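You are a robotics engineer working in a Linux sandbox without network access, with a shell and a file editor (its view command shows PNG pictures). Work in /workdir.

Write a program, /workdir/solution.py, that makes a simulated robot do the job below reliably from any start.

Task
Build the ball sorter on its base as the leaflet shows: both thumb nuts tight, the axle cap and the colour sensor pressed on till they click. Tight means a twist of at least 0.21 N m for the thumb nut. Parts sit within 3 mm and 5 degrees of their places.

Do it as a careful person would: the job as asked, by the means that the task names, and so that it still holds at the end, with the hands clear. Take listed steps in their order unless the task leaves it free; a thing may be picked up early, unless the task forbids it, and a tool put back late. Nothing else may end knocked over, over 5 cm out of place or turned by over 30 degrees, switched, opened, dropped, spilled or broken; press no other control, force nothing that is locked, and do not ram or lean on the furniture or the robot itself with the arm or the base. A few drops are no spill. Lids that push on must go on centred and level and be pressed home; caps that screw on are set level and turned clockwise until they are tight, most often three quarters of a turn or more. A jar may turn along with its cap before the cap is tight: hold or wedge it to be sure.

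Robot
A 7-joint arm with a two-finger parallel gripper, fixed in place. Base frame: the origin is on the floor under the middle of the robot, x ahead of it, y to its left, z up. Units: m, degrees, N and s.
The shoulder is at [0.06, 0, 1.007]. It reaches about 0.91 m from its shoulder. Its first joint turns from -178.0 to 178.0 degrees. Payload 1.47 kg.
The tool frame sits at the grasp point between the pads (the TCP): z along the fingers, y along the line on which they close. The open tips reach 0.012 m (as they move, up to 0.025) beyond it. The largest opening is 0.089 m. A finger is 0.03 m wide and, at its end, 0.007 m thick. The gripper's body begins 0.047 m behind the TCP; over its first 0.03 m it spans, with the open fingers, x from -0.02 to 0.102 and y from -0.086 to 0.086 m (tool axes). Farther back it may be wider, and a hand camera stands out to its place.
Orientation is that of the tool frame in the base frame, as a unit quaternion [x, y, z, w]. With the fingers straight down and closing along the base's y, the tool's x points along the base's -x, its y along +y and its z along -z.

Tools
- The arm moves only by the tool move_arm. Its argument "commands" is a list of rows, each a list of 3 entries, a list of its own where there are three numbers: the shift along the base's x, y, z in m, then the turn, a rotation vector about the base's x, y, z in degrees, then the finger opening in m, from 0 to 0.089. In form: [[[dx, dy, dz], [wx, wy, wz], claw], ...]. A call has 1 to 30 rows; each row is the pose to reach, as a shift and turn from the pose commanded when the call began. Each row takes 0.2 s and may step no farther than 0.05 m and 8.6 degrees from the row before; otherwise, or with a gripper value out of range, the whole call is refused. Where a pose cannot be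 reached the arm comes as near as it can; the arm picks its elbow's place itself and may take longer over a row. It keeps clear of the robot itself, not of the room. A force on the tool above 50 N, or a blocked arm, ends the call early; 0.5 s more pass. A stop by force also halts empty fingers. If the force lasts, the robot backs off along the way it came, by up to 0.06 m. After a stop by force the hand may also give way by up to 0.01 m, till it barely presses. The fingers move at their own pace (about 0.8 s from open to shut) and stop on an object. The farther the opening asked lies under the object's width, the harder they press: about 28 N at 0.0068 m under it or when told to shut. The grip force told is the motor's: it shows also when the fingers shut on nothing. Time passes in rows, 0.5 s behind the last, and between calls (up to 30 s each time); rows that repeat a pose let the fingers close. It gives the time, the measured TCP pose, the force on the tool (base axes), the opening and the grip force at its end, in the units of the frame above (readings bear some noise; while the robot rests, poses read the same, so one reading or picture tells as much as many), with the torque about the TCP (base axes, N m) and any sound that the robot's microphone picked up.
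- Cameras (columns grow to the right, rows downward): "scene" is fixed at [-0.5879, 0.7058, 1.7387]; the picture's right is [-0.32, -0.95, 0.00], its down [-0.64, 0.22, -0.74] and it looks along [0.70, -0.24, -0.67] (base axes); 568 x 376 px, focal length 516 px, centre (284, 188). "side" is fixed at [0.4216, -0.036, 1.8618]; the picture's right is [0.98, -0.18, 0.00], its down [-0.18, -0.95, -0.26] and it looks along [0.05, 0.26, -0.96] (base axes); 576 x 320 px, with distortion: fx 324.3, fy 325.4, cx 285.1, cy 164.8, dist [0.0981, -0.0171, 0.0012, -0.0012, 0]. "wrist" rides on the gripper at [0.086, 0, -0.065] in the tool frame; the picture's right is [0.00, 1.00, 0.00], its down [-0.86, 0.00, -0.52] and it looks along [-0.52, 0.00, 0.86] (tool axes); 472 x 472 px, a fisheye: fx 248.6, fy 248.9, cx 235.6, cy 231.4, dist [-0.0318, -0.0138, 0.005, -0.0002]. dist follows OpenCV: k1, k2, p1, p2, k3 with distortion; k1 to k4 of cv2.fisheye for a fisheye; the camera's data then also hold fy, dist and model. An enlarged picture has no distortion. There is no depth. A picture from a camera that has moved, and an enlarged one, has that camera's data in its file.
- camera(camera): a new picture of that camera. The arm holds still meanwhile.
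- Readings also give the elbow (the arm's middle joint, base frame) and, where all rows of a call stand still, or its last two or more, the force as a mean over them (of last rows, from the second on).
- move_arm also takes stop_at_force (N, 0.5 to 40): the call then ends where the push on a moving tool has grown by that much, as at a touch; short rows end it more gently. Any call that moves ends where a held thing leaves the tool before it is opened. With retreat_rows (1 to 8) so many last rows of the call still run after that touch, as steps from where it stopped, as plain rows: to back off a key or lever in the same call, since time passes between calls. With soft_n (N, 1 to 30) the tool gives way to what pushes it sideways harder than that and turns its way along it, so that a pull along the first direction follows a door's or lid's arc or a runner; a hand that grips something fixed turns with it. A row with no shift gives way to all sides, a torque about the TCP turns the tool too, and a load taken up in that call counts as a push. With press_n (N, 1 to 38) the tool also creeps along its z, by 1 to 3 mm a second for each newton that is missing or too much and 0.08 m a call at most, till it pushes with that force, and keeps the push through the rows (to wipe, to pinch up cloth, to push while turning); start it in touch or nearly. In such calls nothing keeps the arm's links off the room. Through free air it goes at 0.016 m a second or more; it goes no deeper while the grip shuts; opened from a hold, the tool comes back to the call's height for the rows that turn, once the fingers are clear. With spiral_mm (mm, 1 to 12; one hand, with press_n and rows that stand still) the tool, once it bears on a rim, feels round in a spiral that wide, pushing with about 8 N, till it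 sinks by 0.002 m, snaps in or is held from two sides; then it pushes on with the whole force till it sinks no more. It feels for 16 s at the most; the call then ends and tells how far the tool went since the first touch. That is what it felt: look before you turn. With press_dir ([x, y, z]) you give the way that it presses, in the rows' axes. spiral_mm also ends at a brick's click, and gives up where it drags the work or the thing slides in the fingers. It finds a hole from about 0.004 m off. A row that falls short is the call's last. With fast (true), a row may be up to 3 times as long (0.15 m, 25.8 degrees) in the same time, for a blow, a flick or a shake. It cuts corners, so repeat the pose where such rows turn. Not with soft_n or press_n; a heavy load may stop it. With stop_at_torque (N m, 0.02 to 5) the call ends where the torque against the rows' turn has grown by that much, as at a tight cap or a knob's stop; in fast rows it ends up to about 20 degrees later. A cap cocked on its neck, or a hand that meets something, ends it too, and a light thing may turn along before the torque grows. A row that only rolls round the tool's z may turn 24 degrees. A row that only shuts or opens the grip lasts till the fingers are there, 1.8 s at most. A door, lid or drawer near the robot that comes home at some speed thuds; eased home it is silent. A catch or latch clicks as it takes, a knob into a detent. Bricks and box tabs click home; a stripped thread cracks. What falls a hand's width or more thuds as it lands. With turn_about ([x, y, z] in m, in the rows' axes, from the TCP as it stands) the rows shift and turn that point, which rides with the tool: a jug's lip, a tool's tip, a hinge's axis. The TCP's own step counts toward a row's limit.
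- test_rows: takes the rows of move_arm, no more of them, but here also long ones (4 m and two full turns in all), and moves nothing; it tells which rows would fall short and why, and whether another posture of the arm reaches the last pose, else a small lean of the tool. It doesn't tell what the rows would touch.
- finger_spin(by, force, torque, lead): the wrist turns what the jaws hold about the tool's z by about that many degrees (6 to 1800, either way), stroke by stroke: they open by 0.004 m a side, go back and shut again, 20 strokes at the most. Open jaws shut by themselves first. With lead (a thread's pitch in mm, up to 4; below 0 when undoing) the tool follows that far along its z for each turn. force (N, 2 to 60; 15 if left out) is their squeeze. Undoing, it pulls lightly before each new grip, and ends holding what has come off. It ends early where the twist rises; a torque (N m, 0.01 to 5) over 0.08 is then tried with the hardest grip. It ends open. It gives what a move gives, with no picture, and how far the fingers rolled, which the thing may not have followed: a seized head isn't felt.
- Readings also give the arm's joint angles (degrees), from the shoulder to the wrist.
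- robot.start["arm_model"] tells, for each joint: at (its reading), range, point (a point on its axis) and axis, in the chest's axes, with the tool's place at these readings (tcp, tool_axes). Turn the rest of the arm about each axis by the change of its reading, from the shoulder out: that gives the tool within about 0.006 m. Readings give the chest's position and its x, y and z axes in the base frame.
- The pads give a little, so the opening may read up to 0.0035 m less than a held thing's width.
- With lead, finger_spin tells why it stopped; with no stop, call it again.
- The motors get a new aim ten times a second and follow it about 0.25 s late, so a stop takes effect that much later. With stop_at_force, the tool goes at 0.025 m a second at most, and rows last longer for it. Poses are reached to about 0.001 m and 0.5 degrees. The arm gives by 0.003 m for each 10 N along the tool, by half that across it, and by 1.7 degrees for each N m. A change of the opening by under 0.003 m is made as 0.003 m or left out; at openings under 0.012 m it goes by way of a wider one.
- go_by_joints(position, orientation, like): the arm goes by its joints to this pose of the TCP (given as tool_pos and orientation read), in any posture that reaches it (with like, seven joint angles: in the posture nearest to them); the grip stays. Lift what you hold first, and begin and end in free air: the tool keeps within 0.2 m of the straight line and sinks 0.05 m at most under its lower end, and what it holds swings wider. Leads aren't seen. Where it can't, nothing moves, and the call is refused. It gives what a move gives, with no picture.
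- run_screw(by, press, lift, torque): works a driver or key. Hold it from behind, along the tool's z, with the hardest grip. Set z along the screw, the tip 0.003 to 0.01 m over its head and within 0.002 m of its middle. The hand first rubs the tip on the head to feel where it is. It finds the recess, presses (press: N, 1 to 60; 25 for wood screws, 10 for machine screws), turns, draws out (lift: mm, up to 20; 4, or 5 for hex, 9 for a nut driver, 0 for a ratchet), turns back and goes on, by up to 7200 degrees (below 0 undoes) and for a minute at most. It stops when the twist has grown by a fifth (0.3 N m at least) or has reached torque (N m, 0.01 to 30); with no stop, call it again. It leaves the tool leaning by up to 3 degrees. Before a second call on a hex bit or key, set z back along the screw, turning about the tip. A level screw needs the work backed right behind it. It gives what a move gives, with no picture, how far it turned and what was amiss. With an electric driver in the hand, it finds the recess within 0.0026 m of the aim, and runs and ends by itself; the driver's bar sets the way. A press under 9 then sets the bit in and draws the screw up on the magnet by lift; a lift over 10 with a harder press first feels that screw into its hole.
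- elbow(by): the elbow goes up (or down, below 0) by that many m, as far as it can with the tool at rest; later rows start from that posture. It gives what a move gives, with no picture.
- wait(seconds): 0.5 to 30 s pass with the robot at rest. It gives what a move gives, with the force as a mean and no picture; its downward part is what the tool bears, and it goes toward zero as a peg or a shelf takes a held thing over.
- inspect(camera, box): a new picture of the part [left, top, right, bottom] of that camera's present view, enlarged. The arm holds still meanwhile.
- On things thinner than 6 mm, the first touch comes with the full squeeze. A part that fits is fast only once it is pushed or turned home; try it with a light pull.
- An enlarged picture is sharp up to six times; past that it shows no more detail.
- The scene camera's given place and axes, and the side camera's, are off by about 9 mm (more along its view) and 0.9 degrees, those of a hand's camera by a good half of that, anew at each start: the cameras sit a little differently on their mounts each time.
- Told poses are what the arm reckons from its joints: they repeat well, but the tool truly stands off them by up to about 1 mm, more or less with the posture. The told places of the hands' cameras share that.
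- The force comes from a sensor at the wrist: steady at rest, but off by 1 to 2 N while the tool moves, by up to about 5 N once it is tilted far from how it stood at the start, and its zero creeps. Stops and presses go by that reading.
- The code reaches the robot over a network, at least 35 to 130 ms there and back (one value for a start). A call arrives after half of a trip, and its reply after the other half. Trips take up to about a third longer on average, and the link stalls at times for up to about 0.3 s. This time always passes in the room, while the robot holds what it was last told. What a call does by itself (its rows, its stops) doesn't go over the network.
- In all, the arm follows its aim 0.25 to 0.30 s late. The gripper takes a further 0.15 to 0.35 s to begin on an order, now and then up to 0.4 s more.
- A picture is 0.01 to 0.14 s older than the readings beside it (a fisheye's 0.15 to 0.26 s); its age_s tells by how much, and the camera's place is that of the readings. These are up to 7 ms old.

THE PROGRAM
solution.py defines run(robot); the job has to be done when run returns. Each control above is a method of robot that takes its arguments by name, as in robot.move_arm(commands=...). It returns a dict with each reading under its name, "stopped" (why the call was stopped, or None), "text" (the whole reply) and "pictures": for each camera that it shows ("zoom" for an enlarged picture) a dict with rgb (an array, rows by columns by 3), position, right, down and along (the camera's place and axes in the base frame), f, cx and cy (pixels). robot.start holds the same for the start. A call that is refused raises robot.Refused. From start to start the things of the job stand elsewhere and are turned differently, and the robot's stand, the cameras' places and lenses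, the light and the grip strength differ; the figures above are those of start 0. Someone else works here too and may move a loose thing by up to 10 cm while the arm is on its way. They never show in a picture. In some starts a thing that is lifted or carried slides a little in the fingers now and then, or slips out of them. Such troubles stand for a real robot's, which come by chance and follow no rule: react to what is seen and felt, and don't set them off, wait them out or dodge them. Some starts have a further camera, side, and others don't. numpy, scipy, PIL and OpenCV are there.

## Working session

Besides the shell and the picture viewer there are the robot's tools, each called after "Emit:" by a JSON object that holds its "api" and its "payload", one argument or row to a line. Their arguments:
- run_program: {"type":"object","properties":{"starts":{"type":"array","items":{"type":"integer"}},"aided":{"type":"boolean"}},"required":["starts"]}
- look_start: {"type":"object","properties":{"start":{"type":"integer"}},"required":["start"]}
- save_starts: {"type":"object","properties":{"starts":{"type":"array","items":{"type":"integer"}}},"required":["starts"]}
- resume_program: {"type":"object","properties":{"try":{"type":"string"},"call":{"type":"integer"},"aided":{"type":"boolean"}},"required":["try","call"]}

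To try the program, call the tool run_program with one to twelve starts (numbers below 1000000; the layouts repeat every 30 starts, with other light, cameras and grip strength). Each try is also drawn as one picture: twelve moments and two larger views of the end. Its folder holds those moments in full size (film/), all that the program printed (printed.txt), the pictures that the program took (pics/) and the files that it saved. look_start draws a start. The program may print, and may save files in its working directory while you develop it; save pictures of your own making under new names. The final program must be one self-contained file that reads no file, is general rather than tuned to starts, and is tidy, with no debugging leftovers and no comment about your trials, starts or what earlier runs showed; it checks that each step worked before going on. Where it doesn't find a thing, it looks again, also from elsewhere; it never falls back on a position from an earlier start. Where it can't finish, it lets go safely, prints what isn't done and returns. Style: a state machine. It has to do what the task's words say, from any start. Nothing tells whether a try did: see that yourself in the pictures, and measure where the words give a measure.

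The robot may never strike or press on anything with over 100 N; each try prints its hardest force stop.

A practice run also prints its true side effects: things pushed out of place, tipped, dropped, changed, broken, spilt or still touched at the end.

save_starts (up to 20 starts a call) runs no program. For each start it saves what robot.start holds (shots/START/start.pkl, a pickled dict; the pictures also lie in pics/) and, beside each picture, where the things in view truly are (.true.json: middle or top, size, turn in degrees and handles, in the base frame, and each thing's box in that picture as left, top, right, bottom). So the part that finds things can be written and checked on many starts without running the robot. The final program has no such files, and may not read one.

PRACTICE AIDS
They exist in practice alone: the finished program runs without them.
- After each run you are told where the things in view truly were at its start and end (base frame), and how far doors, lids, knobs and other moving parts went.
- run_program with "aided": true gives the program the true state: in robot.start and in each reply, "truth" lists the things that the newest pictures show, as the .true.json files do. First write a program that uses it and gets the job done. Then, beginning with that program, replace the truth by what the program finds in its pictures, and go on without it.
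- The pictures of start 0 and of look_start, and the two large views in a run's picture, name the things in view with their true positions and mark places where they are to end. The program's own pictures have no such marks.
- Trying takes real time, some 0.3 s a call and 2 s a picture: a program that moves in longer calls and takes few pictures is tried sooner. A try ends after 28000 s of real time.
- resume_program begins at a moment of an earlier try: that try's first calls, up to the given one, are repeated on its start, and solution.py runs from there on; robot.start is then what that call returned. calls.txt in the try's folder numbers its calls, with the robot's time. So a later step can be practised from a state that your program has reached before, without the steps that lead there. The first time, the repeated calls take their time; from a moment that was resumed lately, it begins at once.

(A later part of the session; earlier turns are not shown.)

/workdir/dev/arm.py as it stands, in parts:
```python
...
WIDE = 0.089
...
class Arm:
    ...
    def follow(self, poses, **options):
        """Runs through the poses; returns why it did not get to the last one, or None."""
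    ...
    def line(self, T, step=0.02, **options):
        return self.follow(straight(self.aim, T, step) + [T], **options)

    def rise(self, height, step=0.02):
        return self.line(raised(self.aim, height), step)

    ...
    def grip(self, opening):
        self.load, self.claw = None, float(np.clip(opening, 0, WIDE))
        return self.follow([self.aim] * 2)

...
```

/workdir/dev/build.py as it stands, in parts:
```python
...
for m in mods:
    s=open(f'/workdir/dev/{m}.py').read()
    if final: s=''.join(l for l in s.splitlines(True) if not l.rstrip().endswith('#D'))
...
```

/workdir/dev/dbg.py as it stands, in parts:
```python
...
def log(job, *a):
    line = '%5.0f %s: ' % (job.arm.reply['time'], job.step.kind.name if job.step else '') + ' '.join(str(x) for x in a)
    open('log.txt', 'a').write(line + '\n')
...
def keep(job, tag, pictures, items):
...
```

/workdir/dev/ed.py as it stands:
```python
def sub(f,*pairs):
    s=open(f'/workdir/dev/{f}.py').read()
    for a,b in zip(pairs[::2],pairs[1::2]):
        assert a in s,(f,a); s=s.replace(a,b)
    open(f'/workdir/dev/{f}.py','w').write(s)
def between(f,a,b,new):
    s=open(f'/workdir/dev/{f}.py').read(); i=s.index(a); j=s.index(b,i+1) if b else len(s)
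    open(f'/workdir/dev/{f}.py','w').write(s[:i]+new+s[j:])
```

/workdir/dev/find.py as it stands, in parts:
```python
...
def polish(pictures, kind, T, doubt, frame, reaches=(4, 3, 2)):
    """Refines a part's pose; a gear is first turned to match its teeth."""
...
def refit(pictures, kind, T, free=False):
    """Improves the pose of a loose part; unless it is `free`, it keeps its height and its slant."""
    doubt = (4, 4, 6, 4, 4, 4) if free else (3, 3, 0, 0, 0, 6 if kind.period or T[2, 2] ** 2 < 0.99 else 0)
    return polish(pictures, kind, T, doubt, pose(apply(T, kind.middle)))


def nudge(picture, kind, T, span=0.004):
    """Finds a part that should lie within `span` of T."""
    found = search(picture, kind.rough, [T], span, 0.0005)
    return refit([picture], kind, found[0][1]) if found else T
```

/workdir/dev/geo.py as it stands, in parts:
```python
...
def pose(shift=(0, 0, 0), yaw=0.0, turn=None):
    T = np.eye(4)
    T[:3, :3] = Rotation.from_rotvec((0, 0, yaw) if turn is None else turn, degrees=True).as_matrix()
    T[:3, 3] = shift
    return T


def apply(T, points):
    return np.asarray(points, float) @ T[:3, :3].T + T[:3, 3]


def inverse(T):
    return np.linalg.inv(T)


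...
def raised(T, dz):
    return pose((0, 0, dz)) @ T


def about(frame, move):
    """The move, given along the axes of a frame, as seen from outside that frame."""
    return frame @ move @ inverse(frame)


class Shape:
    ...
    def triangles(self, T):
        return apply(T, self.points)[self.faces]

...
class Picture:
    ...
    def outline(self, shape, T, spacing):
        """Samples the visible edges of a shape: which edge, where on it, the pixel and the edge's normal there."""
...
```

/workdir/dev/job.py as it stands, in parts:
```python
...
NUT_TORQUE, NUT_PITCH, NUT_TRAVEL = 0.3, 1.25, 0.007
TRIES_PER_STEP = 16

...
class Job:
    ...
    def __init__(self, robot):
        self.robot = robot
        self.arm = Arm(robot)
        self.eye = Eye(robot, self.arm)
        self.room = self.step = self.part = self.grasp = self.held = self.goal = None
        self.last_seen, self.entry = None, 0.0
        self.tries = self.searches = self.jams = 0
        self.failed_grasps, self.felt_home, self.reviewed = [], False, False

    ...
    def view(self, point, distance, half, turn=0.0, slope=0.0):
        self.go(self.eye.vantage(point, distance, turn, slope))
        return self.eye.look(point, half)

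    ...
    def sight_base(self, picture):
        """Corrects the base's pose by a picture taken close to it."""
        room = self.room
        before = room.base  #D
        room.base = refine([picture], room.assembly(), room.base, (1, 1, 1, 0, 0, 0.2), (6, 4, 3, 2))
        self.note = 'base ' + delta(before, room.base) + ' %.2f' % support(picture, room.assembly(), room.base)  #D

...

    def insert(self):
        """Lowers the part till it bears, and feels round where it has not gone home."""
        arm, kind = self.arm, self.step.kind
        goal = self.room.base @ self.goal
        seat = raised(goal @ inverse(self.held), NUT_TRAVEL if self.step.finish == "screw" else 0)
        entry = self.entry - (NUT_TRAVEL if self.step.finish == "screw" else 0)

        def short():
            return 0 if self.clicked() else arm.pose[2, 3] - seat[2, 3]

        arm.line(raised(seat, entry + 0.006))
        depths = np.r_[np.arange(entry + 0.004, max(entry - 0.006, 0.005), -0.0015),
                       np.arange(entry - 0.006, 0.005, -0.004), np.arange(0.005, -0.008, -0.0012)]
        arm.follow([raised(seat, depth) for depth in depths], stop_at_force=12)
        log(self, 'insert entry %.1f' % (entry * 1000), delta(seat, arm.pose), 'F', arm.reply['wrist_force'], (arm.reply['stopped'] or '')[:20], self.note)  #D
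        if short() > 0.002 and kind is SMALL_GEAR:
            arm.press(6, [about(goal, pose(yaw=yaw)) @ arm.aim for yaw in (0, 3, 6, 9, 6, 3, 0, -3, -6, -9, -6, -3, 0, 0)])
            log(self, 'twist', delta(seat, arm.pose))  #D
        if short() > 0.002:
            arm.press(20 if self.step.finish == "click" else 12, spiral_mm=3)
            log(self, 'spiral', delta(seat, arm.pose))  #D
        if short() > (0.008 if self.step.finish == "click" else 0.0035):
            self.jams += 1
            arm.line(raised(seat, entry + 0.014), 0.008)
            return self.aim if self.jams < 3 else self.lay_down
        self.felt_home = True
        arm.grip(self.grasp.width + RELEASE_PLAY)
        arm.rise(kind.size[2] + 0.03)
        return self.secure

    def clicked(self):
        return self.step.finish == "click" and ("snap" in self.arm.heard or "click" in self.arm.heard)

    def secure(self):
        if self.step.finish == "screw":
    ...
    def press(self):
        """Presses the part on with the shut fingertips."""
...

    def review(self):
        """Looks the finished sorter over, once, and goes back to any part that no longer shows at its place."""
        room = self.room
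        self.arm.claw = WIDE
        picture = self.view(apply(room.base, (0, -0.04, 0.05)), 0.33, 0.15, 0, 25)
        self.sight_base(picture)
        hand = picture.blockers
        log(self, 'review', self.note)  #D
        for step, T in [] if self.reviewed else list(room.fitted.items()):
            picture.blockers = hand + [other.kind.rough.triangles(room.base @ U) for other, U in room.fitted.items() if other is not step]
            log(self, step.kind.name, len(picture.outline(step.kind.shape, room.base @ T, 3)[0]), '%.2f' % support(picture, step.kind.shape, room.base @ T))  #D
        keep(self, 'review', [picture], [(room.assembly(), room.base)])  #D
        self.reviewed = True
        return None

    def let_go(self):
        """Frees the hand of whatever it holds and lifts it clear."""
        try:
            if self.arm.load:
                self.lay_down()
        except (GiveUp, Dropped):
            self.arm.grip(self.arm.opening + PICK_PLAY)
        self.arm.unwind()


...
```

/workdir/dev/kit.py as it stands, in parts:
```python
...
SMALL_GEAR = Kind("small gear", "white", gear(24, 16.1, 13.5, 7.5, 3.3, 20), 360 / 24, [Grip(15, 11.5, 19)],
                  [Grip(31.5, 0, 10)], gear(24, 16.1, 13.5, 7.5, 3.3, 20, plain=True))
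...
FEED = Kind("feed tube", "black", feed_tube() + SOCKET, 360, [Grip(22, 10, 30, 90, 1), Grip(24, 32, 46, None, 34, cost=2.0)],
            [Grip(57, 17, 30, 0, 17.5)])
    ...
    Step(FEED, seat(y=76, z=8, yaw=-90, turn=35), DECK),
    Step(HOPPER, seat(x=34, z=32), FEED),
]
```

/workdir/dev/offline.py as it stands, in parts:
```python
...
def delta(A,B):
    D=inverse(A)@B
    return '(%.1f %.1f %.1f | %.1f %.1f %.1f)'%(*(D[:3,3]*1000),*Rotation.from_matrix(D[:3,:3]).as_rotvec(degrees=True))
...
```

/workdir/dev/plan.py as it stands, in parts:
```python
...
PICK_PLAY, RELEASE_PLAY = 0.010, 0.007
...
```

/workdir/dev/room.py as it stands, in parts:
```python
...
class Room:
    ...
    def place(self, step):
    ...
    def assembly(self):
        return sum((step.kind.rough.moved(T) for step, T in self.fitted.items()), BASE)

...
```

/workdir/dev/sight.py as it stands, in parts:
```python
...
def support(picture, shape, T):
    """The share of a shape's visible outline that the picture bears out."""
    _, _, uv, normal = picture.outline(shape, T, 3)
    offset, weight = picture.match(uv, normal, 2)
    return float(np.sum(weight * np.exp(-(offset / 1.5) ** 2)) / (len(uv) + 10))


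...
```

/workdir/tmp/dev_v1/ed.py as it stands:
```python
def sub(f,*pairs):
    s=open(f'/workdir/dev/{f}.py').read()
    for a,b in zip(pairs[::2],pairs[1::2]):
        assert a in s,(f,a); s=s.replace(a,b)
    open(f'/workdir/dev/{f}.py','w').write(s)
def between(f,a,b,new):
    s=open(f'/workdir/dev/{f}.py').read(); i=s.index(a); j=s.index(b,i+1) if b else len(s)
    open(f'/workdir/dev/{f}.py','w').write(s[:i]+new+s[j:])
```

View /workdir/start0/pics/000_side.png

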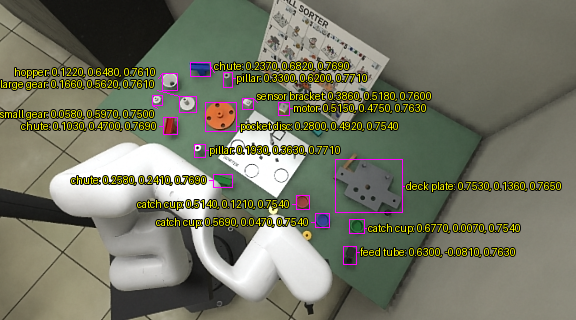

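```bash
cd /workdir && ls runs && cut -c1-260 runs/019*/log.txt | tail -60
```

```text
002_start1
004_start1
005_start1
006_start1
007_start1
008_start1
009_start1
010_start1
011_start1
012_start1
013_start18
013_start7
014_start10
014_start13
014_start17
014_start22
014_start26
014_start28
015_start13
016_start13
017_start13
017_start18
018_start18
019_start18
 1023    ! 1.84 times; it has an f, cx and cy of its own
 1030 axle cap: at [ 0.682 -0.389  0.748] tilt 0  [('axle cap', 0.43)] TRUE d [0.7, 0.0, -0.4] tilt 0
 1030 axle cap: grasp axle cap direct w 20 cost 3.5 lean 8 roll 2
 1034 axle cap: pre (-0.1 0.2 0.0 | 0.0 0.0 0.0) sup 0.42 J [-27.0, 59.8, -9.8, 55.3, 10.2, 57.6, -6.1]
 1044 axle cap: held (0.6 1.0 0.0 | 0.0 0.1 -0.0) sup 0.50 TRUE d [0.1, 0.9, 0.1] tilt 0
 1050    ! heard: snap
 1050 axle cap: insert entry 10.0 (0.6 0.1 -0.7 | -0.1 0.5 0.1) F [0.5, -0.5, -1.1] stopped in row 18: t base (0.2 0.1 -0.1 | 0.0 0.0 -0.0) 0.75
 1053 axle cap: verify (-0.1 -0.5 0.0 | 0.0 0.0 0.0) sup 0.49 TRUE d [1.2, 1.1, 0.4] tilt 0
 1061 sensor bracket: at [ 0.66  -0.038  0.76 ] tilt 0  [('sensor bracket', 0.67)] TRUE d [1.4, 0.6, 0.4] tilt 0
 1061 sensor bracket: grasp sensor bracket direct w 22 cost 2.3 lean 0 roll -25
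 1065 sensor bracket: pre (0.3 0.0 0.0 | 0.0 0.0 0.0) sup 0.80 J [0.8, 34.0, -5.4, 94.1, 3.9, 52.0, 22.0]
 1075 sensor bracket: held (-0.5 1.0 -0.0 | -0.0 0.2 0.0) sup 0.64 TRUE d [1.3, 0.4, 0.1] tilt 0
 1083 sensor bracket: insert entry 15.0 (-0.3 -0.1 0.3 | 0.0 -0.1 0.2) F [-0.1, -0.1, 0.5] stopped in row 20: t base (-0.2 0.2 -0.1 | 0.0 0.0 -0.0) 0.67
 1086 sensor bracket: verify (-0.5 0.1 0.0 | 0.0 0.0 -0.2) sup 0.75 TRUE d [0.6, 0.7, 0.2] tilt 0
 1094 colour sensor: at [0.639 0.127 0.75 ] tilt 0  [('colour sensor', 0.67)] 
 1094 colour sensor: grasp colour sensor direct w 22 cost 1.6 lean 0 roll 14
 1098 colour sensor: pre (0.3 -0.2 0.0 | 0.0 0.0 0.3) sup 0.60 J [7.6, 35.9, 6.0, 94.7, -4.8, 49.8, -11.0]
 1107 colour sensor: held (0.0 1.1 -0.0 | -0.0 0.4 0.0) sup 0.74 
 1112 colour sensor: insert entry 10.0 (-0.5 -0.3 -6.2 | -0.1 -0.3 0.0) F [0.1, -0.2, -0.3] stopped in row 13: t base (0.1 -0.1 0.1 | 0.0 0.0 0.0) 0.67
 1120    ! the tool went since the first touch: [-0.0034, 0.0014, -0.0012] / heard: snap
 1120 colour sensor: spiral (-3.8 0.4 0.5 | 0.6 3.0 0.4)
 1123 colour sensor: verify (0.2 -0.0 0.0 | 0.0 0.0 -0.3) sup 0.78 
 1132 feed tube: at [ 0.372 -0.318  0.763] tilt 0  [('feed tube', 0.66)] TRUE d [1.3, 0.2, 0.4] tilt 0
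 1132 feed tube: grasp feed tube direct w 22 cost 1.4 lean 0 roll -1
 1137 feed tube: pre (0.3 -0.3 0.0 | 0.0 0.0 -0.0) sup 0.85 J [-19.3, 11.5, -26.6, 128.8, 8.0, 41.2, -5.3]
 1149 feed tube: held (-1.3 1.1 -0.0 | 0.0 -0.1 0.0) sup 0.73 TRUE d [1.4, 1.6, 1.0] tilt 0
 1156 feed tube: insert entry 15.0 (0.1 0.4 0.5 | -0.1 -0.2 0.0) F [-0.3, -0.1, 0.8] stopped in row 20: t base (0.5 -0.3 -0.3 | 0.0 0.0 0.0) 0.73
 1159 feed tube: verify (-0.5 -0.1 0.0 | 0.0 0.0 -0.1) sup 0.77 TRUE d [1.2, 0.7, 0.3] tilt 0
 1169 hopper: at [0.509 0.318 0.761] tilt 0  [('hopper', 0.79)] TRUE d [0.6, 0.8, 0.4] tilt 0
 1169 hopper: grasp hopper direct w 55 cost 1.4 lean 0 roll -5
 1172 hopper: pre (0.1 -0.1 0.0 | 0.0 0.0 0.0) sup 0.70 J [21.7, 25.9, 14.9, 107.7, -8.5, 47.5, 10.6]
 1183 hopper: held (0.3 1.1 -0.0 | -0.0 -0.4 -0.0) sup 0.66 TRUE d [1.8, 0.2, 0.3] tilt 1
 1190 hopper: insert entry 14.0 (0.9 0.2 -2.0 | 0.1 0.5 -0.0) F [0.4, 0.2, 0.9] stopped in row 19: t base (0.2 -0.1 -0.0 | 0.0 0.0 -0.0) 0.65
 1193 hopper: verify (-2.3 -3.0 0.0 | 0.0 0.0 0.0) sup 0.58 TRUE d [2.4, 1.2, 1.4] tilt 2
 1230 : review base (-0.1 -0.1 -0.0 | 0.0 0.0 0.0) 0.66
 1230 : motor 0 0.00
 1230 : large gear 0 0.00
 1230 : small gear 0 0.00
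 1230 : red chute 27 0.35
 1230 : green chute 72 0.47
 1230 : blue chute 71 0.59
 1230 : red cup 122 0.74
 1230 : green cup 125 0.72
 1230 : blue cup 151 0.78
 1230 : pillar 0 0.00
 1230 : pillar 12 0.19
 1230 : deck plate 488 0.71
 1230 : thumb nut 103 0.73
 1230 : thumb nut 115 0.61
 1230 : pocket disc 311 0.69
 1230 : axle cap 104 0.43
 1230 : sensor bracket 77 0.54
 1230 : colour sensor 181 0.68
 1230 : feed tube 123 0.38
 1230 : hopper 295 0.25
```

```bash
cd /workdir && cat > tmp/e1.py <<'EOF'
import sys; sys.path.insert(0,'/workdir/dev')
from ed import *
sub('kit','seat(x=34, z=32), FEED)','seat(x=34, z=34), FEED, "rest")')
between('job','    def insert(self):','    def clicked(self):','''    def insert(self):
        """Lowers the part till it bears, and feels round where it has not gone home."""
        arm, kind, finish = self.arm, self.step.kind, self.step.finish
        goal, proud = self.room.base @ self.goal, NUT_TRAVEL if finish == "screw" else 0
        seat, entry = raised(goal @ inverse(self.held), proud), self.entry - proud
        engaged = CLICK_TRAVEL if finish == "click" else 0.002

        def short():
            return 0 if self.clicked() else arm.pose[2, 3] - seat[2, 3]

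        arm.line(raised(seat, entry + 0.006))
        depths = np.r_[np.arange(entry + 0.004, max(entry - 0.006, 0.005), -0.0015), np.arange(entry - 0.006, 0.005, -0.004),
                       np.arange(0.005, 0 if finish == "rest" else -0.008, -0.0012), [0.0] * (finish == "rest")]
        arm.follow([raised(seat, depth) for depth in depths], stop_at_force=12)
        log(self, 'insert entry %.1f' % (entry * 1000), delta(seat, arm.pose), 'F', arm.reply['wrist_force'], (arm.reply['stopped'] or '')[:20], self.note)  #D
        if short() > engaged and kind is SMALL_GEAR:
            arm.press(6, [about(goal, pose(yaw=yaw)) @ arm.aim for yaw in (0, 3, 6, 9, 6, 3, 0, -3, -6, -9, -6, -3, 0, 0)])
            log(self, 'twist', delta(seat, arm.pose))  #D
        if short() > engaged:
            arm.press(12, spiral_mm=3)
            log(self, 'spiral', delta(seat, arm.pose))  #D
        if short() > max(engaged, 0.0035):
            self.jams += 1
            arm.line(raised(seat, entry + 0.014), 0.008)
            return self.aim if self.jams < 3 else self.lay_down
        if finish == "click" and not self.clicked():
            arm.line(raised(arm.aim, -short() - 0.004), 0.001, stop_at_force=26)
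            log(self, 'push', delta(seat, arm.pose))  #D
        self.felt_home = True
        arm.grip(self.grasp.width + RELEASE_PLAY)
        arm.rise(kind.size[2] + 0.03)
        return self.secure

''')
sub('job','TRIES_PER_STEP = 16','CLICK_TRAVEL = 0.008\nTRIES_PER_STEP = 16')
between('job','    def review(self):','    def let_go(self):','''    def review(self):
        """Looks the finished sorter over and goes back, once, to any part that no longer shows at its place."""
        room = self.room
        self.arm.claw = WIDE
        picture = self.view(apply(room.base, (0, -0.04, 0.05)), 0.33, 0.15, 0, 25)
        self.sight_base(picture)
        keep(self, 'review', [picture], [(room.assembly(), room.base)])  #D
        hand, gone = picture.blockers, []
        for step, T in room.fitted.items():
            shape, others = step.kind.shape, [(other, U) for other, U in room.fitted.items() if other is not step]
            picture.blockers = hand + [other.kind.rough.triangles(room.base @ U) for other, U in others]
            log(self, 'review', step.kind.name, len(picture.outline(shape, room.base @ T, 3)[0]), '%.2f' % support(picture, shape, room.base @ T), '%.2f' % support(picture, shape, nudge(picture, step.kind, room.base @ T, 0.002)))  #D
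            if len(picture.outline(shape, room.base @ T, 3)[0]) > 100 and step not in self.redone:
                if support(picture, shape, nudge(picture, step.kind, room.base @ T, 0.002)) < 0.2:
                    gone.append(step)
        for step in gone:
            del room.fitted[step]
        self.redone += gone
        return self.next_step if gone else None

''')
sub('job','self.failed_grasps, self.felt_home, self.reviewed = [], False, False','self.failed_grasps, self.felt_home, self.redone = [], False, []')
sub('find','''    return polish(pictures, kind, T, doubt, pose(apply(T, kind.middle)))''','''    return polish(pictures, kind, T, doubt, pose(apply(T, kind.middle)), (8, 5, 3, 3, 2) if free else (4, 3, 2))''')
EOF
python3 tmp/e1.py && python3 dev/build.py && python3 -c "import solution"
```

```text
(no output)
```

Emit:
{"api": "run_program", "payload": {
  "starts": [13,10,26,28,2,7],
  "aided": true
}}

```text
start 13: the program ran to its end; ended at 1810 s after 691 calls; force stops 0; side effects: none; picture: runs/020_start13/film.png
truly, at the start (base frame, m): motor middle [0.347, 0.101, 0.763], turned 90.0 degrees; small gear middle [0.414, 0.359, 0.75], turned -18.0 degrees; large gear middle [0.325, 0.173, 0.761], turned 150.0 degrees; chute middle [0.379, 0.46, 0.769], turned 99.0 degrees; catch cup middle [0.415, -0.512, 0.754], turned 97.0 degrees; chute middle [0.463, 0.254, 0.769], turned 96.0 degrees; catch cup middle [0.473, -0.258, 0.754], turned 7.0 degrees; chute middle [0.546, 0.265, 0.769], turned 71.0 degrees; catch cup middle [0.386, -0.387, 0.754], turned -111.0 degrees; pillar middle [0.414, 0.151, 0.771], turned 84.0 degrees; pillar middle [0.333, 0.362, 0.771], turned -25.0 degrees; deck plate middle [0.597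, -0.411, 0.765], turned 3.0 degrees; pocket disc middle [0.586, 0.15, 0.754], turned -85.0 degrees; feed tube middle [0.397, -0.271, 0.763], turned -157.0 degrees; hopper middle [0.675, -0.021, 0.761], turned -111.0 degrees; sensor bracket middle [0.629, -0.209, 0.76], turned -173.0 degrees
truly, at the end (base frame, m): motor middle [0.556, -0.071, 0.775], turned 90.0 degrees; small gear middle [0.556, -0.07, 0.791], turned -72.0 degrees; large gear middle [0.514, -0.071, 0.802], turned 112.0 degrees; chute middle [0.47, -0.019, 0.781], turned 130.0 degrees; catch cup middle [0.434, 0.025, 0.766], turned 129.0 degrees; chute middle [0.447, -0.07, 0.781], turned 180.0 degrees; catch cup middle [0.389, -0.07, 0.766], turned 22.0 degrees; chute middle [0.47, -0.122, 0.781], turned -130.0 degrees; catch cup middle [0.434, -0.166, 0.766], turned -32.0 degrees; pillar middle [0.515, 0.028, 0.783], turned 53.0 degrees; pillar middle [0.513, -0.169, 0.783], turned -119.0 degrees; deck plate middle [0.524, -0.071, 0.825], turned -90.0 degrees; pocket disc middle [0.514, -0.071, 0.837], turned -101.0 degrees; feed tube middle [0.561, -0.039, 0.845], turned -146.0 degrees; hopper middle [0.547, -0.049, 0.876], turned -150.0 degrees; sensor bracket middle [0.573, -0.113, 0.842], turned 145.0 degrees
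No click was heard from the axle cap

start 10: the program ran to its end; ended at 1377 s after 557 calls; force stops 0; side effects: none; picture: runs/020_start10/film.png
truly, at the start (base frame, m): motor middle [0.135, 0.534, 0.763], turned 38.0 degrees; small gear middle [0.052, 0.587, 0.75], turned 93.0 degrees; large gear middle [0.101, 0.64, 0.761], turned -144.0 degrees; chute middle [0.501, 0.534, 0.769], turned -60.0 degrees; catch cup middle [0.475, 0.172, 0.754], turned 101.0 degrees; chute middle [0.248, 0.554, 0.769], turned 71.0 degrees; catch cup middle [0.347, 0.243, 0.754], turned -62.0 degrees; chute middle [0.283, 0.504, 0.769], turned 33.0 degrees; catch cup middle [0.743, 0.161, 0.754], turned 83.0 degrees; pillar middle [0.112, 0.75, 0.771], turned -134.0 degrees; pillar middle [0.314, 0.795, 0.771], turned 46.0 degrees; deck plate middle [0.625, 0.283, 0.764], turned -136.0 degrees; pocket disc middle [0.364, 0.654, 0.754], turned -90.0 degrees; feed tube middle [0.647, -0.006, 0.763], turned 163.0 degrees; hopper middle [0.259, 0.748, 0.761], turned 70.0 degrees; sensor bracket middle [0.592, 0.47, 0.76], turned 119.0 degrees
truly, at the end (base frame, m): motor middle [0.479, 0.452, 0.775], turned 45.0 degrees; small gear middle [0.479, 0.452, 0.791], turned 47.0 degrees; large gear middle [0.449, 0.421, 0.802], turned 174.0 degrees; chute middle [0.382, 0.427, 0.781], turned 175.0 degrees; catch cup middle [0.325, 0.433, 0.766], turned 95.0 degrees; chute middle [0.402, 0.374, 0.781], turned -135.0 degrees; catch cup middle [0.361, 0.332, 0.766], turned -60.0 degrees; chute middle [0.455, 0.354, 0.781], turned -85.0 degrees; catch cup middle [0.461, 0.297, 0.766], turned 149.0 degrees; pillar middle [0.38, 0.491, 0.783], turned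 -164.0 degrees; pillar middle [0.518, 0.352, 0.783], turned -43.0 degrees; deck plate middle [0.456, 0.428, 0.825], turned -45.0 degrees; pocket disc middle [0.449, 0.421, 0.837], turned -144.0 degrees; feed tube middle [0.459, 0.478, 0.845], turned -98.0 degrees; hopper middle [0.456, 0.46, 0.876], turned 45.0 degrees; sensor bracket middle [0.52, 0.434, 0.842], turned -171.0 degrees
No click was heard from the axle cap
No click was heard from the colour sensor

start 26: the program ran to its end; ended at 1231 s after 494 calls; force stops 0; side effects: none; picture: runs/020_start26/film.png
truly, at the start (base frame, m): motor middle [0.298, -0.028, 0.763], turned -153.0 degrees; small gear middle [0.377, 0.037, 0.75], turned -30.0 degrees; large gear middle [0.39, 0.199, 0.761], turned 19.0 degrees; chute middle [0.309, -0.142, 0.769], turned -74.0 degrees; catch cup middle [0.372, -0.348, 0.754], turned 15.0 degrees; chute middle [0.443, 0.326, 0.769], turned -75.0 degrees; catch cup middle [0.297, -0.364, 0.754], turned 26.0 degrees; chute middle [0.41, 0.115, 0.769], turned -130.0 degrees; catch cup middle [0.425, -0.448, 0.754], turned 2.0 degrees; pillar middle [0.715, 0.19, 0.771], turned -131.0 degrees; pillar middle [0.455, 0.237, 0.771], turned 112.0 degrees; deck plate middle [0.608, -0.575, 0.762], turned 37.0 degrees; pocket disc middle [0.565, 0.043, 0.754], turned -110.0 degrees; feed tube middle [0.324, -0.51, 0.763], turned -74.0 degrees; hopper middle [0.579, 0.174, 0.761], turned 131.0 degrees; sensor bracket middle [0.682, 0.101, 0.76], turned 1.0 degrees
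truly, at the end (base frame, m): motor middle [0.557, -0.17, 0.775], turned 180.0 degrees; small gear middle [0.557, -0.17, 0.791], turned -57.0 degrees; large gear middle [0.514, -0.17, 0.802], turned -36.0 degrees; chute middle [0.471, -0.119, 0.781], turned 130.0 degrees; catch cup middle [0.434, -0.075, 0.766], turned 24.0 degrees; chute middle [0.447, -0.17, 0.781], turned 180.0 degrees; catch cup middle [0.39, -0.17, 0.766], turned 71.0 degrees; chute middle [0.471, -0.221, 0.781], turned -130.0 degrees; catch cup middle [0.433, -0.265, 0.766], turned -83.0 degrees; pillar middle [0.513, -0.268, 0.783], turned -176.0 degrees; pillar middle [0.515, -0.072, 0.783], turned 66.0 degrees; deck plate middle [0.524, -0.17, 0.825], turned -90.0 degrees; pocket disc middle [0.514, -0.17, 0.837], turned -100.0 degrees; feed tube middle [0.561, -0.136, 0.845], turned -147.0 degrees; hopper middle [0.546, -0.146, 0.876], turned 105.0 degrees; sensor bracket middle [0.573, -0.212, 0.842], turned 144.0 degrees

start 28: the program ran to its end; ended at 1387 s after 596 calls; force stops 0; side effects: none; picture: runs/020_start28/film.png
truly, at the start (base frame, m): motor middle [0.37, 0.403, 0.763], turned 32.0 degrees; small gear middle [0.217, 0.589, 0.75], turned -36.0 degrees; large gear middle [0.234, 0.448, 0.761], turned -152.0 degrees; chute middle [0.33, 0.478, 0.769], turned -121.0 degrees; catch cup middle [0.664, 0.001, 0.754], turned 133.0 degrees; chute middle [0.305, 0.72, 0.769], turned 110.0 degrees; catch cup middle [0.656, -0.131, 0.754], turned 5.0 degrees; chute middle [0.305, 0.562, 0.769], turned 10.0 degrees; catch cup middle [0.587, 0.028, 0.754], turned 151.0 degrees; pillar middle [0.184, 0.337, 0.771], turned 52.0 degrees; pillar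 middle [0.227, 0.251, 0.771], turned -133.0 degrees; deck plate middle [0.899, 0.119, 0.764], turned 34.0 degrees; pocket disc middle [0.456, 0.522, 0.754], turned -32.0 degrees; feed tube middle [0.801, -0.05, 0.763], turned 108.0 degrees; hopper middle [0.382, 0.613, 0.761], turned -135.0 degrees; sensor bracket middle [0.658, 0.308, 0.76], turned -172.0 degrees
truly, at the end (base frame, m): motor middle [0.55, 0.309, 0.775], turned 45.0 degrees; small gear middle [0.55, 0.31, 0.791], turned -73.0 degrees; large gear middle [0.52, 0.279, 0.802], turned 165.0 degrees; chute middle [0.452, 0.285, 0.781], turned 175.0 degrees; catch cup middle [0.396, 0.29, 0.766], turned 144.0 degrees; chute middle [0.471, 0.232, 0.781], turned -135.0 degrees; catch cup middle [0.431, 0.191, 0.766], turned 57.0 degrees; chute middle [0.525, 0.212, 0.781], turned -85.0 degrees; catch cup middle [0.53, 0.155, 0.766], turned -129.0 degrees; pillar middle [0.451, 0.348, 0.783], turned 22.0 degrees; pillar middle [0.589, 0.209, 0.783], turned -179.0 degrees; deck plate middle [0.526, 0.287, 0.825], turned -45.0 degrees; pocket disc middle [0.52, 0.279, 0.837], turned -55.0 degrees; feed tube middle [0.53, 0.337, 0.845], turned -96.0 degrees; hopper middle [0.529, 0.319, 0.876], turned -156.0 degrees; sensor bracket middle [0.591, 0.293, 0.842], turned -170.0 degrees
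No click was heard from the axle cap

start 2: the program ran to its end; ended at 1490 s after 605 calls; force stops 0; side effects: none; picture: runs/020_start2/film.png
truly, at the start (base frame, m): motor middle [0.2, 0.594, 0.763], turned 92.0 degrees; small gear middle [0.379, 0.428, 0.75], turned -83.0 degrees; large gear middle [0.198, 0.38, 0.761], turned 24.0 degrees; chute middle [0.24, 0.45, 0.769], turned 158.0 degrees; catch cup middle [0.704, -0.086, 0.754], turned -25.0 degrees; chute middle [0.31, 0.638, 0.769], turned -16.0 degrees; catch cup middle [0.434, 0.139, 0.754], turned 177.0 degrees; chute middle [0.316, 0.368, 0.769], turned -43.0 degrees; catch cup middle [0.651, 0.113, 0.754], turned -180.0 degrees; pillar middle [0.312, 0.466, 0.771], turned 117.0 degrees; pillar middle [0.346, 0.72, 0.771], turned -10.0 degrees; deck plate middle [0.855, 0.162, 0.765], turned -39.0 degrees; pocket disc middle [0.44, 0.517, 0.754], turned 42.0 degrees; feed tube middle [0.728, -0.006, 0.763], turned 56.0 degrees; hopper middle [0.544, 0.658, 0.761], turned -116.0 degrees; sensor bracket middle [0.349, 0.558, 0.76], turned -133.0 degrees
truly, at the end (base frame, m): motor middle [0.584, 0.343, 0.775], turned 45.0 degrees; small gear middle [0.584, 0.343, 0.791], turned -103.0 degrees; large gear middle [0.554, 0.313, 0.802], turned -22.0 degrees; chute middle [0.487, 0.319, 0.781], turned 175.0 degrees; catch cup middle [0.43, 0.324, 0.766], turned -32.0 degrees; chute middle [0.506, 0.265, 0.781], turned -135.0 degrees; catch cup middle [0.465, 0.225, 0.766], turned -167.0 degrees; chute middle [0.559, 0.246, 0.781], turned -85.0 degrees; catch cup middle [0.565, 0.189, 0.766], turned -115.0 degrees; pillar middle [0.485, 0.382, 0.783], turned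 101.0 degrees; pillar middle [0.623, 0.243, 0.783], turned -56.0 degrees; deck plate middle [0.561, 0.319, 0.825], turned -45.0 degrees; pocket disc middle [0.554, 0.313, 0.837], turned 35.0 degrees; feed tube middle [0.563, 0.37, 0.845], turned -103.0 degrees; hopper middle [0.56, 0.353, 0.876], turned -127.0 degrees; sensor bracket middle [0.626, 0.325, 0.842], turned -170.0 degrees

start 7: the program ran to its end; ended at 1319 s after 545 calls; force stops 0; side effects: none; picture: runs/020_start7/film.png
truly, at the start (base frame, m): motor middle [0.082, 0.544, 0.763], turned 117.0 degrees; small gear middle [0.292, 0.606, 0.75], turned -60.0 degrees; large gear middle [0.343, 0.467, 0.761], turned -24.0 degrees; chute middle [0.189, 0.617, 0.769], turned -41.0 degrees; catch cup middle [0.627, 0.014, 0.754], turned 175.0 degrees; chute middle [0.224, 0.698, 0.769], turned -4.0 degrees; catch cup middle [0.646, 0.156, 0.754], turned -63.0 degrees; chute middle [0.279, 0.409, 0.769], turned 73.0 degrees; catch cup middle [0.762, -0.103, 0.754], turned 19.0 degrees; pillar middle [0.199, 0.39, 0.771], turned -171.0 degrees; pillar middle [0.221, 0.488, 0.771], turned 178.0 degrees; deck plate middle [0.906, 0.215, 0.764], turned 10.0 degrees; pocket disc middle [0.417, 0.566, 0.754], turned 64.0 degrees; feed tube middle [0.769, 0.05, 0.763], turned -37.0 degrees; hopper middle [0.457, 0.716, 0.761], turned 131.0 degrees; sensor bracket middle [0.515, 0.503, 0.76], turned 155.0 degrees
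truly, at the end (base frame, m): motor middle [0.55, 0.38, 0.775], turned 45.0 degrees; small gear middle [0.55, 0.38, 0.791], turned -86.0 degrees; large gear middle [0.52, 0.35, 0.802], turned -56.0 degrees; chute middle [0.453, 0.356, 0.781], turned 175.0 degrees; catch cup middle [0.395, 0.36, 0.766], turned -177.0 degrees; chute middle [0.472, 0.302, 0.781], turned -135.0 degrees; catch cup middle [0.432, 0.262, 0.766], turned -47.0 degrees; chute middle [0.526, 0.283, 0.781], turned -85.0 degrees; catch cup middle [0.531, 0.226, 0.766], turned 115.0 degrees; pillar middle [0.451, 0.419, 0.783], turned 159.0 degrees; pillar middle [0.59, 0.281, 0.783], turned 134.0 degrees; deck plate middle [0.527, 0.357, 0.825], turned -45.0 degrees; pocket disc middle [0.52, 0.35, 0.837], turned 35.0 degrees; feed tube middle [0.529, 0.407, 0.845], turned -100.0 degrees; hopper middle [0.526, 0.389, 0.876], turned 92.0 degrees; sensor bracket middle [0.591, 0.363, 0.842], turned -170.0 degrees
```

```bash
cd /workdir && for s in 13 10 28 26 2 7; do echo == $s; grep -E "axle cap: (insert|push|press|spiral|verify)|colour sensor: (insert|push|press|spiral|verify)|heard" runs/020_start$s/log.txt | cut -c1-150; done
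```

```text
== 13
 1256 axle cap: insert entry 10.0 (1.1 0.1 -5.8 | 0.2 -0.2 0.1) F [0.2, -0.1, 1.2] stopped in row 14: t base (-0.5 0.2 0.1 | 0.0 0.0 0.0) 0.74
 1259 axle cap: push (2.1 -0.1 -4.7 | 0.2 0.3 0.1)
 1273 axle cap: press 15 (0.3 0.2 7.9 | 0.2 0.2 -0.1)
 1275 axle cap: press 25 (0.3 0.2 7.9 | 0.3 0.3 -0.1)
 1277 axle cap: press 36 (0.3 0.2 8.0 | 0.3 0.4 -0.1)
 1281 axle cap: verify (2.4 -0.2 0.0 | 0.0 0.0 -0.0) sup 0.16 
 1708 colour sensor: insert entry 10.0 (-0.4 0.1 -0.4 | -0.1 -0.2 -0.2) F [1.7, -0.3, 0.5] stopped in row 17: t base (-1.0 0.7 0.3 | 0.0 0.0 -0.1) 0.6
 1710 colour sensor: push (-0.4 0.5 -0.2 | -0.2 -0.4 -0.2)
 1726 colour sensor: press 15 (0.5 1.2 -1.0 | -0.2 0.2 0.3)
 1729    ! heard: snap
 1729 colour sensor: press 25 (0.1 1.2 -0.1 | -0.2 0.2 0.3)
 1732 colour sensor: verify (0.1 -0.3 0.0 | 0.0 0.0 0.2) sup 0.77 
== 10
 1083 axle cap: insert entry 10.0 (3.9 0.5 -1.3 | 0.0 0.6 -0.0) F [1.5, 1.1, 10.2]  base (0.1 -0.3 -0.0 | 0.0 0.0 0.0) 0.70
 1085 axle cap: push (5.3 0.1 2.1 | 0.1 0.9 -0.0)
 1100 axle cap: press 15 (1.2 -0.3 7.9 | -0.1 0.2 0.2)
 1102 axle cap: press 25 (1.8 -0.3 8.0 | -0.1 0.5 0.2)
 1104 axle cap: press 36 (2.6 -0.4 7.8 | -0.1 0.6 0.2)
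 1107 axle cap: verify (2.3 0.7 0.0 | 0.0 0.0 -0.0) sup 0.16 
 1197 colour sensor: insert entry 10.0 (-0.2 -0.5 -7.1 | -0.2 -0.1 -0.1) F [-0.7, 0.2, 0.8] stopped in row 13: t base (-0.6 -0.6 -0.6 | 0.0 0.0 -0.0) 
 1200 colour sensor: push (0.2 -1.1 -7.5 | -0.2 0.0 0.0)
 1215 colour sensor: press 15 (0.6 1.9 -0.1 | 0.1 0.3 -0.1)
 1217 colour sensor: press 25 (1.1 2.6 0.2 | -0.0 0.5 -0.3)
 1219 colour sensor: press 36 (1.4 3.2 0.3 | -0.1 0.7 -0.3)
 1223 colour sensor: verify (4.7 -0.3 0.0 | 0.0 0.0 0.3) sup 0.20 
== 28
 1116 axle cap: insert entry 10.0 (3.9 0.5 -1.7 | 0.0 0.9 -0.0) F [1.0, 1.8, 11.0]  base (-0.1 0.5 0.5 | 0.0 0.0 -0.0) 0.73
 1118 axle cap: push (4.2 -0.1 0.9 | -0.0 0.9 0.1)
 1132 axle cap: press 15 (0.9 -0.3 7.9 | -0.0 0.1 -0.0)
 1134 axle cap: press 25 (1.4 -0.2 8.0 | -0.2 0.3 -0.0)
 1137 axle cap: press 36 (1.7 -0.5 8.0 | -0.2 0.3 -0.0)
 1140 axle cap: verify (1.7 2.0 0.0 | 0.0 0.0 -0.0) sup 0.16 
 1209 axle cap: insert entry 10.0 (-1.3 0.2 -7.3 | 0.0 0.3 -0.2) F [-1.5, -0.1, 1.0] stopped in row 13: t base (0.1 0.5 -0.1 | 0.0 0.0 -0.0) 0.73
 1212 axle cap: push (-0.4 -0.1 -0.5 | 0.2 0.3 0.3)
 1227    ! heard: snap
 1227 axle cap: press 15 (1.0 0.6 -0.2 | -0.3 0.0 -0.3)
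 1230 axle cap: verify (-0.2 0.2 0.0 | 0.0 0.0 0.0) sup 0.56 
 1291 colour sensor: insert entry 10.0 (-0.1 -0.1 -1.4 | 0.0 -0.3 -0.1) F [-1.3, -0.4, 1.8] stopped in row 17: t base (0.0 -0.2 -0.1 | 0.0 0.0 0.0) 0.
 1293 colour sensor: push (-0.1 -0.3 -1.2 | 0.0 -0.0 0.0)
 1308 colour sensor: press 15 (0.5 0.3 -1.1 | -0.3 0.1 0.2)
 1310    ! heard: snap
 1310 colour sensor: press 25 (0.7 0.3 -0.1 | -0.4 0.0 0.2)
 1313 colour sensor: verify (0.4 -0.4 0.0 | 0.0 0.0 0.3) sup 0.69 
== 26
 1063    ! heard: snap / stops so far: 1
 1063 axle cap: insert entry 10.0 (0.7 -0.6 0.1 | 0.2 0.3 -0.1) F [1.0, 0.9, -0.2] stopped in row 18: t base (1.0 0.1 1.0 | 0.0 0.0 0.1) 0.76
 1066 axle cap: verify (0.0 0.1 0.0 | 0.0 0.0 0.0) sup 0.54 
 1137 colour sensor: insert entry 10.0 (1.2 -0.2 -1.2 | -0.1 0.3 -0.1) F [-0.5, 0.4, 0.7] stopped in row 17: t base (0.0 -0.9 -0.3 | 0.0 0.0 -0.0) 0.7
 1139 colour sensor: push (1.2 -0.4 -1.1 | 0.1 0.0 -0.1)
 1154 colour sensor: press 15 (0.2 0.8 -1.3 | -0.5 -0.1 0.2)
 1156    ! heard: snap / stops so far: 1
 1156 colour sensor: press 25 (0.2 0.7 -0.3 | -0.5 -0.1 0.3)
 1159 colour sensor: verify (-0.7 -0.9 0.0 | 0.0 0.0 0.6) sup 0.76 
== 2
 1247    ! heard: snap
 1247 axle cap: insert entry 10.0 (0.1 0.7 0.5 | -0.1 0.3 0.1) F [0.6, 1.2, 0.1] stopped in row 18: t base (-0.2 0.2 0.5 | 0.0 0.0 0.0) 0.78
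 1249 axle cap: verify (-0.1 -0.3 0.0 | 0.0 0.0 -0.0) sup 0.61 
 1314 colour sensor: insert entry 10.0 (-0.3 -0.2 -6.2 | 0.1 -0.2 -0.1) F [0.9, 1.3, -0.7] stopped in row 15: t base (-0.8 -0.4 -0.2 | 0.0 0.0 0.1) 0.
 1318 colour sensor: push (-0.2 -0.6 -0.6 | 0.0 -0.1 -0.1)
 1333 colour sensor: press 15 (0.7 0.8 -1.5 | -0.5 0.1 0.0)
 1335    ! heard: snap
 1335 colour sensor: press 25 (0.9 0.7 -0.6 | -0.7 0.1 0.2)
 1338 colour sensor: verify (0.2 -0.8 0.0 | 0.0 0.0 -0.0) sup 0.76 
== 7
 1070 axle cap: insert entry 10.0 (2.7 -0.1 -8.7 | -0.1 0.2 0.1) F [-0.9, 1.6, 0.7] stopped in row 11: t base (-0.1 -0.1 -0.7 | 0.0 0.0 0.0) 0.66
 1075    ! the tool went since the first touch: [0.0004, 0.0001, -0.0018] / heard: snap
 1075 axle cap: spiral (0.5 0.1 -1.7 | 0.0 0.2 0.0)
 1078 axle cap: verify (-0.6 -0.0 0.0 | 0.0 0.0 -0.0) sup 0.58 
 1143 colour sensor: insert entry 10.0 (-0.3 1.9 -2.6 | -0.3 -0.1 -0.2) F [0.1, 2.4, 2.6] stopped in row 18: t base (-1.3 -0.2 -0.6 | 0.0 0.0 -0.0) 0.
 1145 colour sensor: push (-0.8 1.0 -1.6 | -0.7 -0.4 -0.2)
 1161 colour sensor: press 15 (0.3 1.2 -1.5 | -0.4 0.0 -0.1)
 1163    ! heard: snap
 1163 colour sensor: press 25 (0.7 1.2 -0.4 | -0.5 -0.0 0.1)
 1166 colour sensor: verify (0.6 -0.5 0.0 | 0.0 0.0 0.5) sup 0.61 
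```

```bash
cd /workdir && for s in 13 10 28 26 2 7; do echo == $s; grep -E "DROPPED|search|not there|no grasp|blocked|wrong width|laid|go failed|unwind|spiral|twist|slid" runs/020_start$s/log.txt | cut -c1-170; done
```

```text
== 13
   75 : unwind [-54.4, -12.7, 65.0, 115.2, 19.8, 39.7, -13.6]
  150 motor: spiral (-0.5 -0.0 0.5 | -0.1 -0.2 -0.0)
  278 green chute: unwind [-25.3, 19.7, 62.1, 115.4, -21.2, 54.9, 15.0]
  522 pillar: DROPPED at [-0.228 -0.016  0.06 ] stopped in row 9: the held thing left the tool; the commanded pose is now the measured one
  531 pillar: search [(array([0.467, 0.225, 0.752]), 90, False, 0.44)]
  586 pillar: laid pillar tilt 0 lean 60 (0.8 -0.4 -1.1 | -0.3 0.1 0.0) 
  687 deck plate: spiral (-0.7 1.2 0.8 | 0.3 -0.1 0.1)
  721 thumb nut: unwind [101.1, -17.0, -93.8, 124.4, -20.4, 56.6, 19.5]
  899 thumb nut: spin (1.4 -1.5 0.1 | 0.3 0.1 -21.4) 223.0 the twist at the wrist rose to the torque asked for
 1106 thumb nut: spin (0.5 -0.8 -0.3 | -0.5 0.9 -14.9) 233.0 the twist at the wrist rose to the torque asked for
 1154 pocket disc: DROPPED at [-0.221  0.07   0.083] stopped in row 3: the held thing left the tool; the commanded pose is now the measured one
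 1162 pocket disc: search [(array([0.587, 0.145, 0.754]), 0, False, 0.84)]
 1247 axle cap: slid? (-4.3 0.4 3.5 | 0.0 3.5 0.0) sup 0.52
 1353 sensor bracket: spiral (-1.2 0.2 -6.3 | 1.0 0.8 0.1)
 1354 sensor bracket: slid? (0.6 0.0 -0.7 | 0.0 0.0 -0.0) sup 0.69
 1377 sensor bracket: spiral (-1.2 1.8 -6.2 | 4.1 2.1 0.1)
 1379 sensor bracket: slid? (-0.0 -0.0 0.0 | 0.0 -0.1 -0.0) sup 0.72
 1402 sensor bracket: spiral (-0.3 1.5 -6.6 | 2.6 1.6 -1.1)
 1410 sensor bracket: laid sensor bracket tilt 0 lean 0 (0.3 -0.4 -0.7 | 0.1 -0.2 -0.1) 
 1462 sensor bracket: spiral (-0.7 1.7 -7.2 | 2.3 -0.0 -0.5)
 1464 sensor bracket: slid? (0.5 -0.0 -0.5 | -0.0 -0.0 0.0) sup 0.71
 1483 sensor bracket: spiral (-0.0 0.2 -7.5 | 2.2 1.2 0.3)
 1484 sensor bracket: slid? (0.1 0.0 -0.2 | 0.0 -0.1 -0.0) sup 0.73
 1507 sensor bracket: spiral (-1.3 1.7 -6.7 | 4.8 2.2 0.1)
 1515 sensor bracket: laid sensor bracket tilt 0 lean 0 (-0.3 -0.2 -0.7 | -0.1 0.1 0.2) 
 1562 sensor bracket: spiral (-0.7 0.0 -6.8 | 2.0 1.1 0.9)
 1564 sensor bracket: slid? (0.6 -0.0 -0.6 | 0.0 -0.2 -0.0) sup 0.68
 1586 sensor bracket: spiral (-1.5 1.7 -6.3 | 4.7 3.2 0.1)
 1587 sensor bracket: slid? (0.1 -0.0 -0.0 | 0.0 0.0 -0.0) sup 0.70
 1609 sensor bracket: spiral (-1.5 2.6 -5.9 | 5.3 3.1 -0.0)
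 1616 sensor bracket: laid sensor bracket tilt 0 lean 0 (0.5 -0.4 -0.8 | 0.2 0.1 0.0) 
 1667 sensor bracket: spiral (2.6 -1.1 -2.0 | -0.3 -2.0 0.0)
== 10
  145 motor: spiral (-1.7 0.1 0.8 | 0.0 1.4 -0.1)
  260 red chute: spiral (-1.1 1.7 -0.6 | 1.3 1.3 -0.0)
  292 green chute: laid green chute tilt 0 lean 0 (-0.1 0.3 0.1 | 0.1 -0.1 0.1) 
  444 green cup: spiral (-2.1 0.9 0.5 | 0.6 0.8 -1.1)
  799 thumb nut: spin (-0.2 -0.2 -4.7 | 0.2 0.9 -19.0) 212.0 the twist at the wrist rose to the torque asked for
 1014 thumb nut: spin (-0.5 -0.1 -4.6 | -0.4 0.1 -15.3) 264.0 the twist at the wrist rose to the torque asked for
 1073 axle cap: slid? (-5.2 0.4 4.0 | 0.0 -3.5 0.0) sup 0.47
 1344 hopper: search [(array([0.457, 0.46 , 0.875]), 2, True, 0.64)]
== 28
  146 large gear: unwind [12.1, 22.6, 60.6, 116.2, -24.9, 53.2, 17.1]
  209 small gear: slid? (0.3 0.8 -0.4 | -0.0 0.3 -3.0) sup 0.48
  283 green chute: slid? (-0.7 0.6 0.5 | -0.0 -3.6 -0.1) sup 0.49
  329 blue chute: spiral (-2.4 -0.1 -3.6 | -0.4 -2.2 0.3)
  331 blue chute: slid? (-0.6 0.1 2.6 | 0.0 4.1 0.1) sup 0.69
  334 blue chute: slid? (-0.3 0.0 0.3 | 0.0 -0.4 -0.0) sup 0.75
  342 blue chute: spiral (-2.2 -0.2 0.0 | -0.2 -0.9 -0.0)
  400 green cup: not there
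  473 pillar: not there
  515 pillar: not there
  541 pillar: search [(array([0.227, 0.25 , 0.771]), 180, False, 0.33)]
  640 deck plate: spiral (-2.1 -0.7 -1.0 | -0.2 0.1 -0.3)
  838 thumb nut: spin (0.8 -0.3 -0.5 | 0.4 -0.9 165.7) 159.0 the twist at the wrist rose to the torque asked for
  876 thumb nut: spiral (-1.3 -0.0 1.3 | -0.4 -0.2 0.3)
 1047 thumb nut: spin (-0.5 -0.5 -0.6 | 0.3 0.1 37.6) 183.0 the twist at the wrist rose to the torque asked for
 1107 axle cap: slid? (-3.1 1.0 3.4 | 0.0 -2.8 0.0) sup 0.53
 1165 axle cap: search [(array([0.574, 0.323, 0.83 ]), 2, True, 0.51)]
 1341 feed tube: slid? (-1.7 0.5 -0.5 | 0.0 -2.5 -0.0) sup 0.44
== 26
   27 : unwind [-96.8, 20.7, 78.8, 101.5, -4.0, 86.1, -123.7]
  526 deck plate: laid deck plate tilt 0 lean 24 (0.7 0.1 -0.4 | 0.4 -0.1 -0.0) 
  529 deck plate: unwind [142.9, 49.4, -103.1, 147.3, 30.1, 53.8, 75.2]
  774 thumb nut: spin (0.8 -0.1 -0.2 | 0.2 -0.3 -35.2) 207.0 the twist at the wrist rose to the torque asked for
  997 thumb nut: spin (-0.1 0.9 0.9 | 0.0 0.1 92.2) 362.0 the twist at the wrist rose to the torque asked for
== 2
  153 motor: spiral (-3.1 1.0 0.9 | 0.4 0.2 -0.2)
  182 motor: search [(array([0.589, 0.34 , 0.772]), 178, True, 0.44)]
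  228 motor: laid motor tilt 90 lean 60 (0.2 0.0 0.0 | -0.3 0.1 0.3) 
  282 motor: laid motor tilt 0 lean 60 (0.9 0.2 -0.5 | -0.0 -0.3 -0.0) 
  298 motor: unwind [37.7, 32.1, 67.5, 108.4, -40.4, 64.0, -75.9]
  493 green chute: spiral (-0.6 0.0 0.4 | 0.2 -0.3 0.1)
  605 green cup: spiral (0.2 -1.1 -0.0 | -0.3 -1.3 0.1)
  978 thumb nut: spin (0.3 -1.1 3.2 | -0.1 0.2 -69.3) 423.0 the twist at the wrist rose to the torque asked for
 1182 thumb nut: spin (0.1 -0.8 2.5 | 0.4 0.2 28.3) 183.0 the twist at the wrist rose to the torque asked for
 1280 sensor bracket: spiral (-1.5 -0.3 1.0 | 0.3 -0.3 -0.1)
 1435 hopper: search [(array([0.562, 0.349, 0.875]), 4, True, 0.36)]
== 7
   26 : unwind [-8.1, 33.7, 56.7, 76.8, -10.4, 94.0, -119.8]
  206 small gear: slid? (-0.1 0.3 0.1 | 0.0 0.8 2.9) sup 0.38
  282 green chute: slid? (-7.2 3.4 5.2 | -0.0 11.8 0.1) sup 0.40
  291 green chute: laid green chute tilt 0 lean 28 (-0.4 0.3 -0.8 | 0.0 0.1 0.0) 
  369 blue chute: spiral (-2.8 -0.2 -0.2 | -0.4 0.6 -0.1)
  590 deck plate: spiral (-0.8 -1.6 -2.3 | 0.2 0.1 -0.0)
  798 thumb nut: spin (1.1 -0.5 -0.6 | -0.4 0.2 39.8) 205.0 the twist at the wrist rose to the torque asked for
 1002 thumb nut: spin (0.7 -0.3 -1.5 | 1.0 -0.7 36.7) 205.0 the twist at the wrist rose to the torque asked for
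 1061 axle cap: slid? (2.4 0.7 -0.0 | 0.0 -12.5 -0.0) sup 0.48
 1075 axle cap: spiral (0.5 0.1 -1.7 | 0.0 0.2 0.0)
 1262 hopper: search [(array([0.526, 0.387, 0.882]), 3, True, 0.35)]
 1302 hopper: slid? (-4.5 0.5 4.0 | 0.1 4.9 0.0) sup 0.68
```

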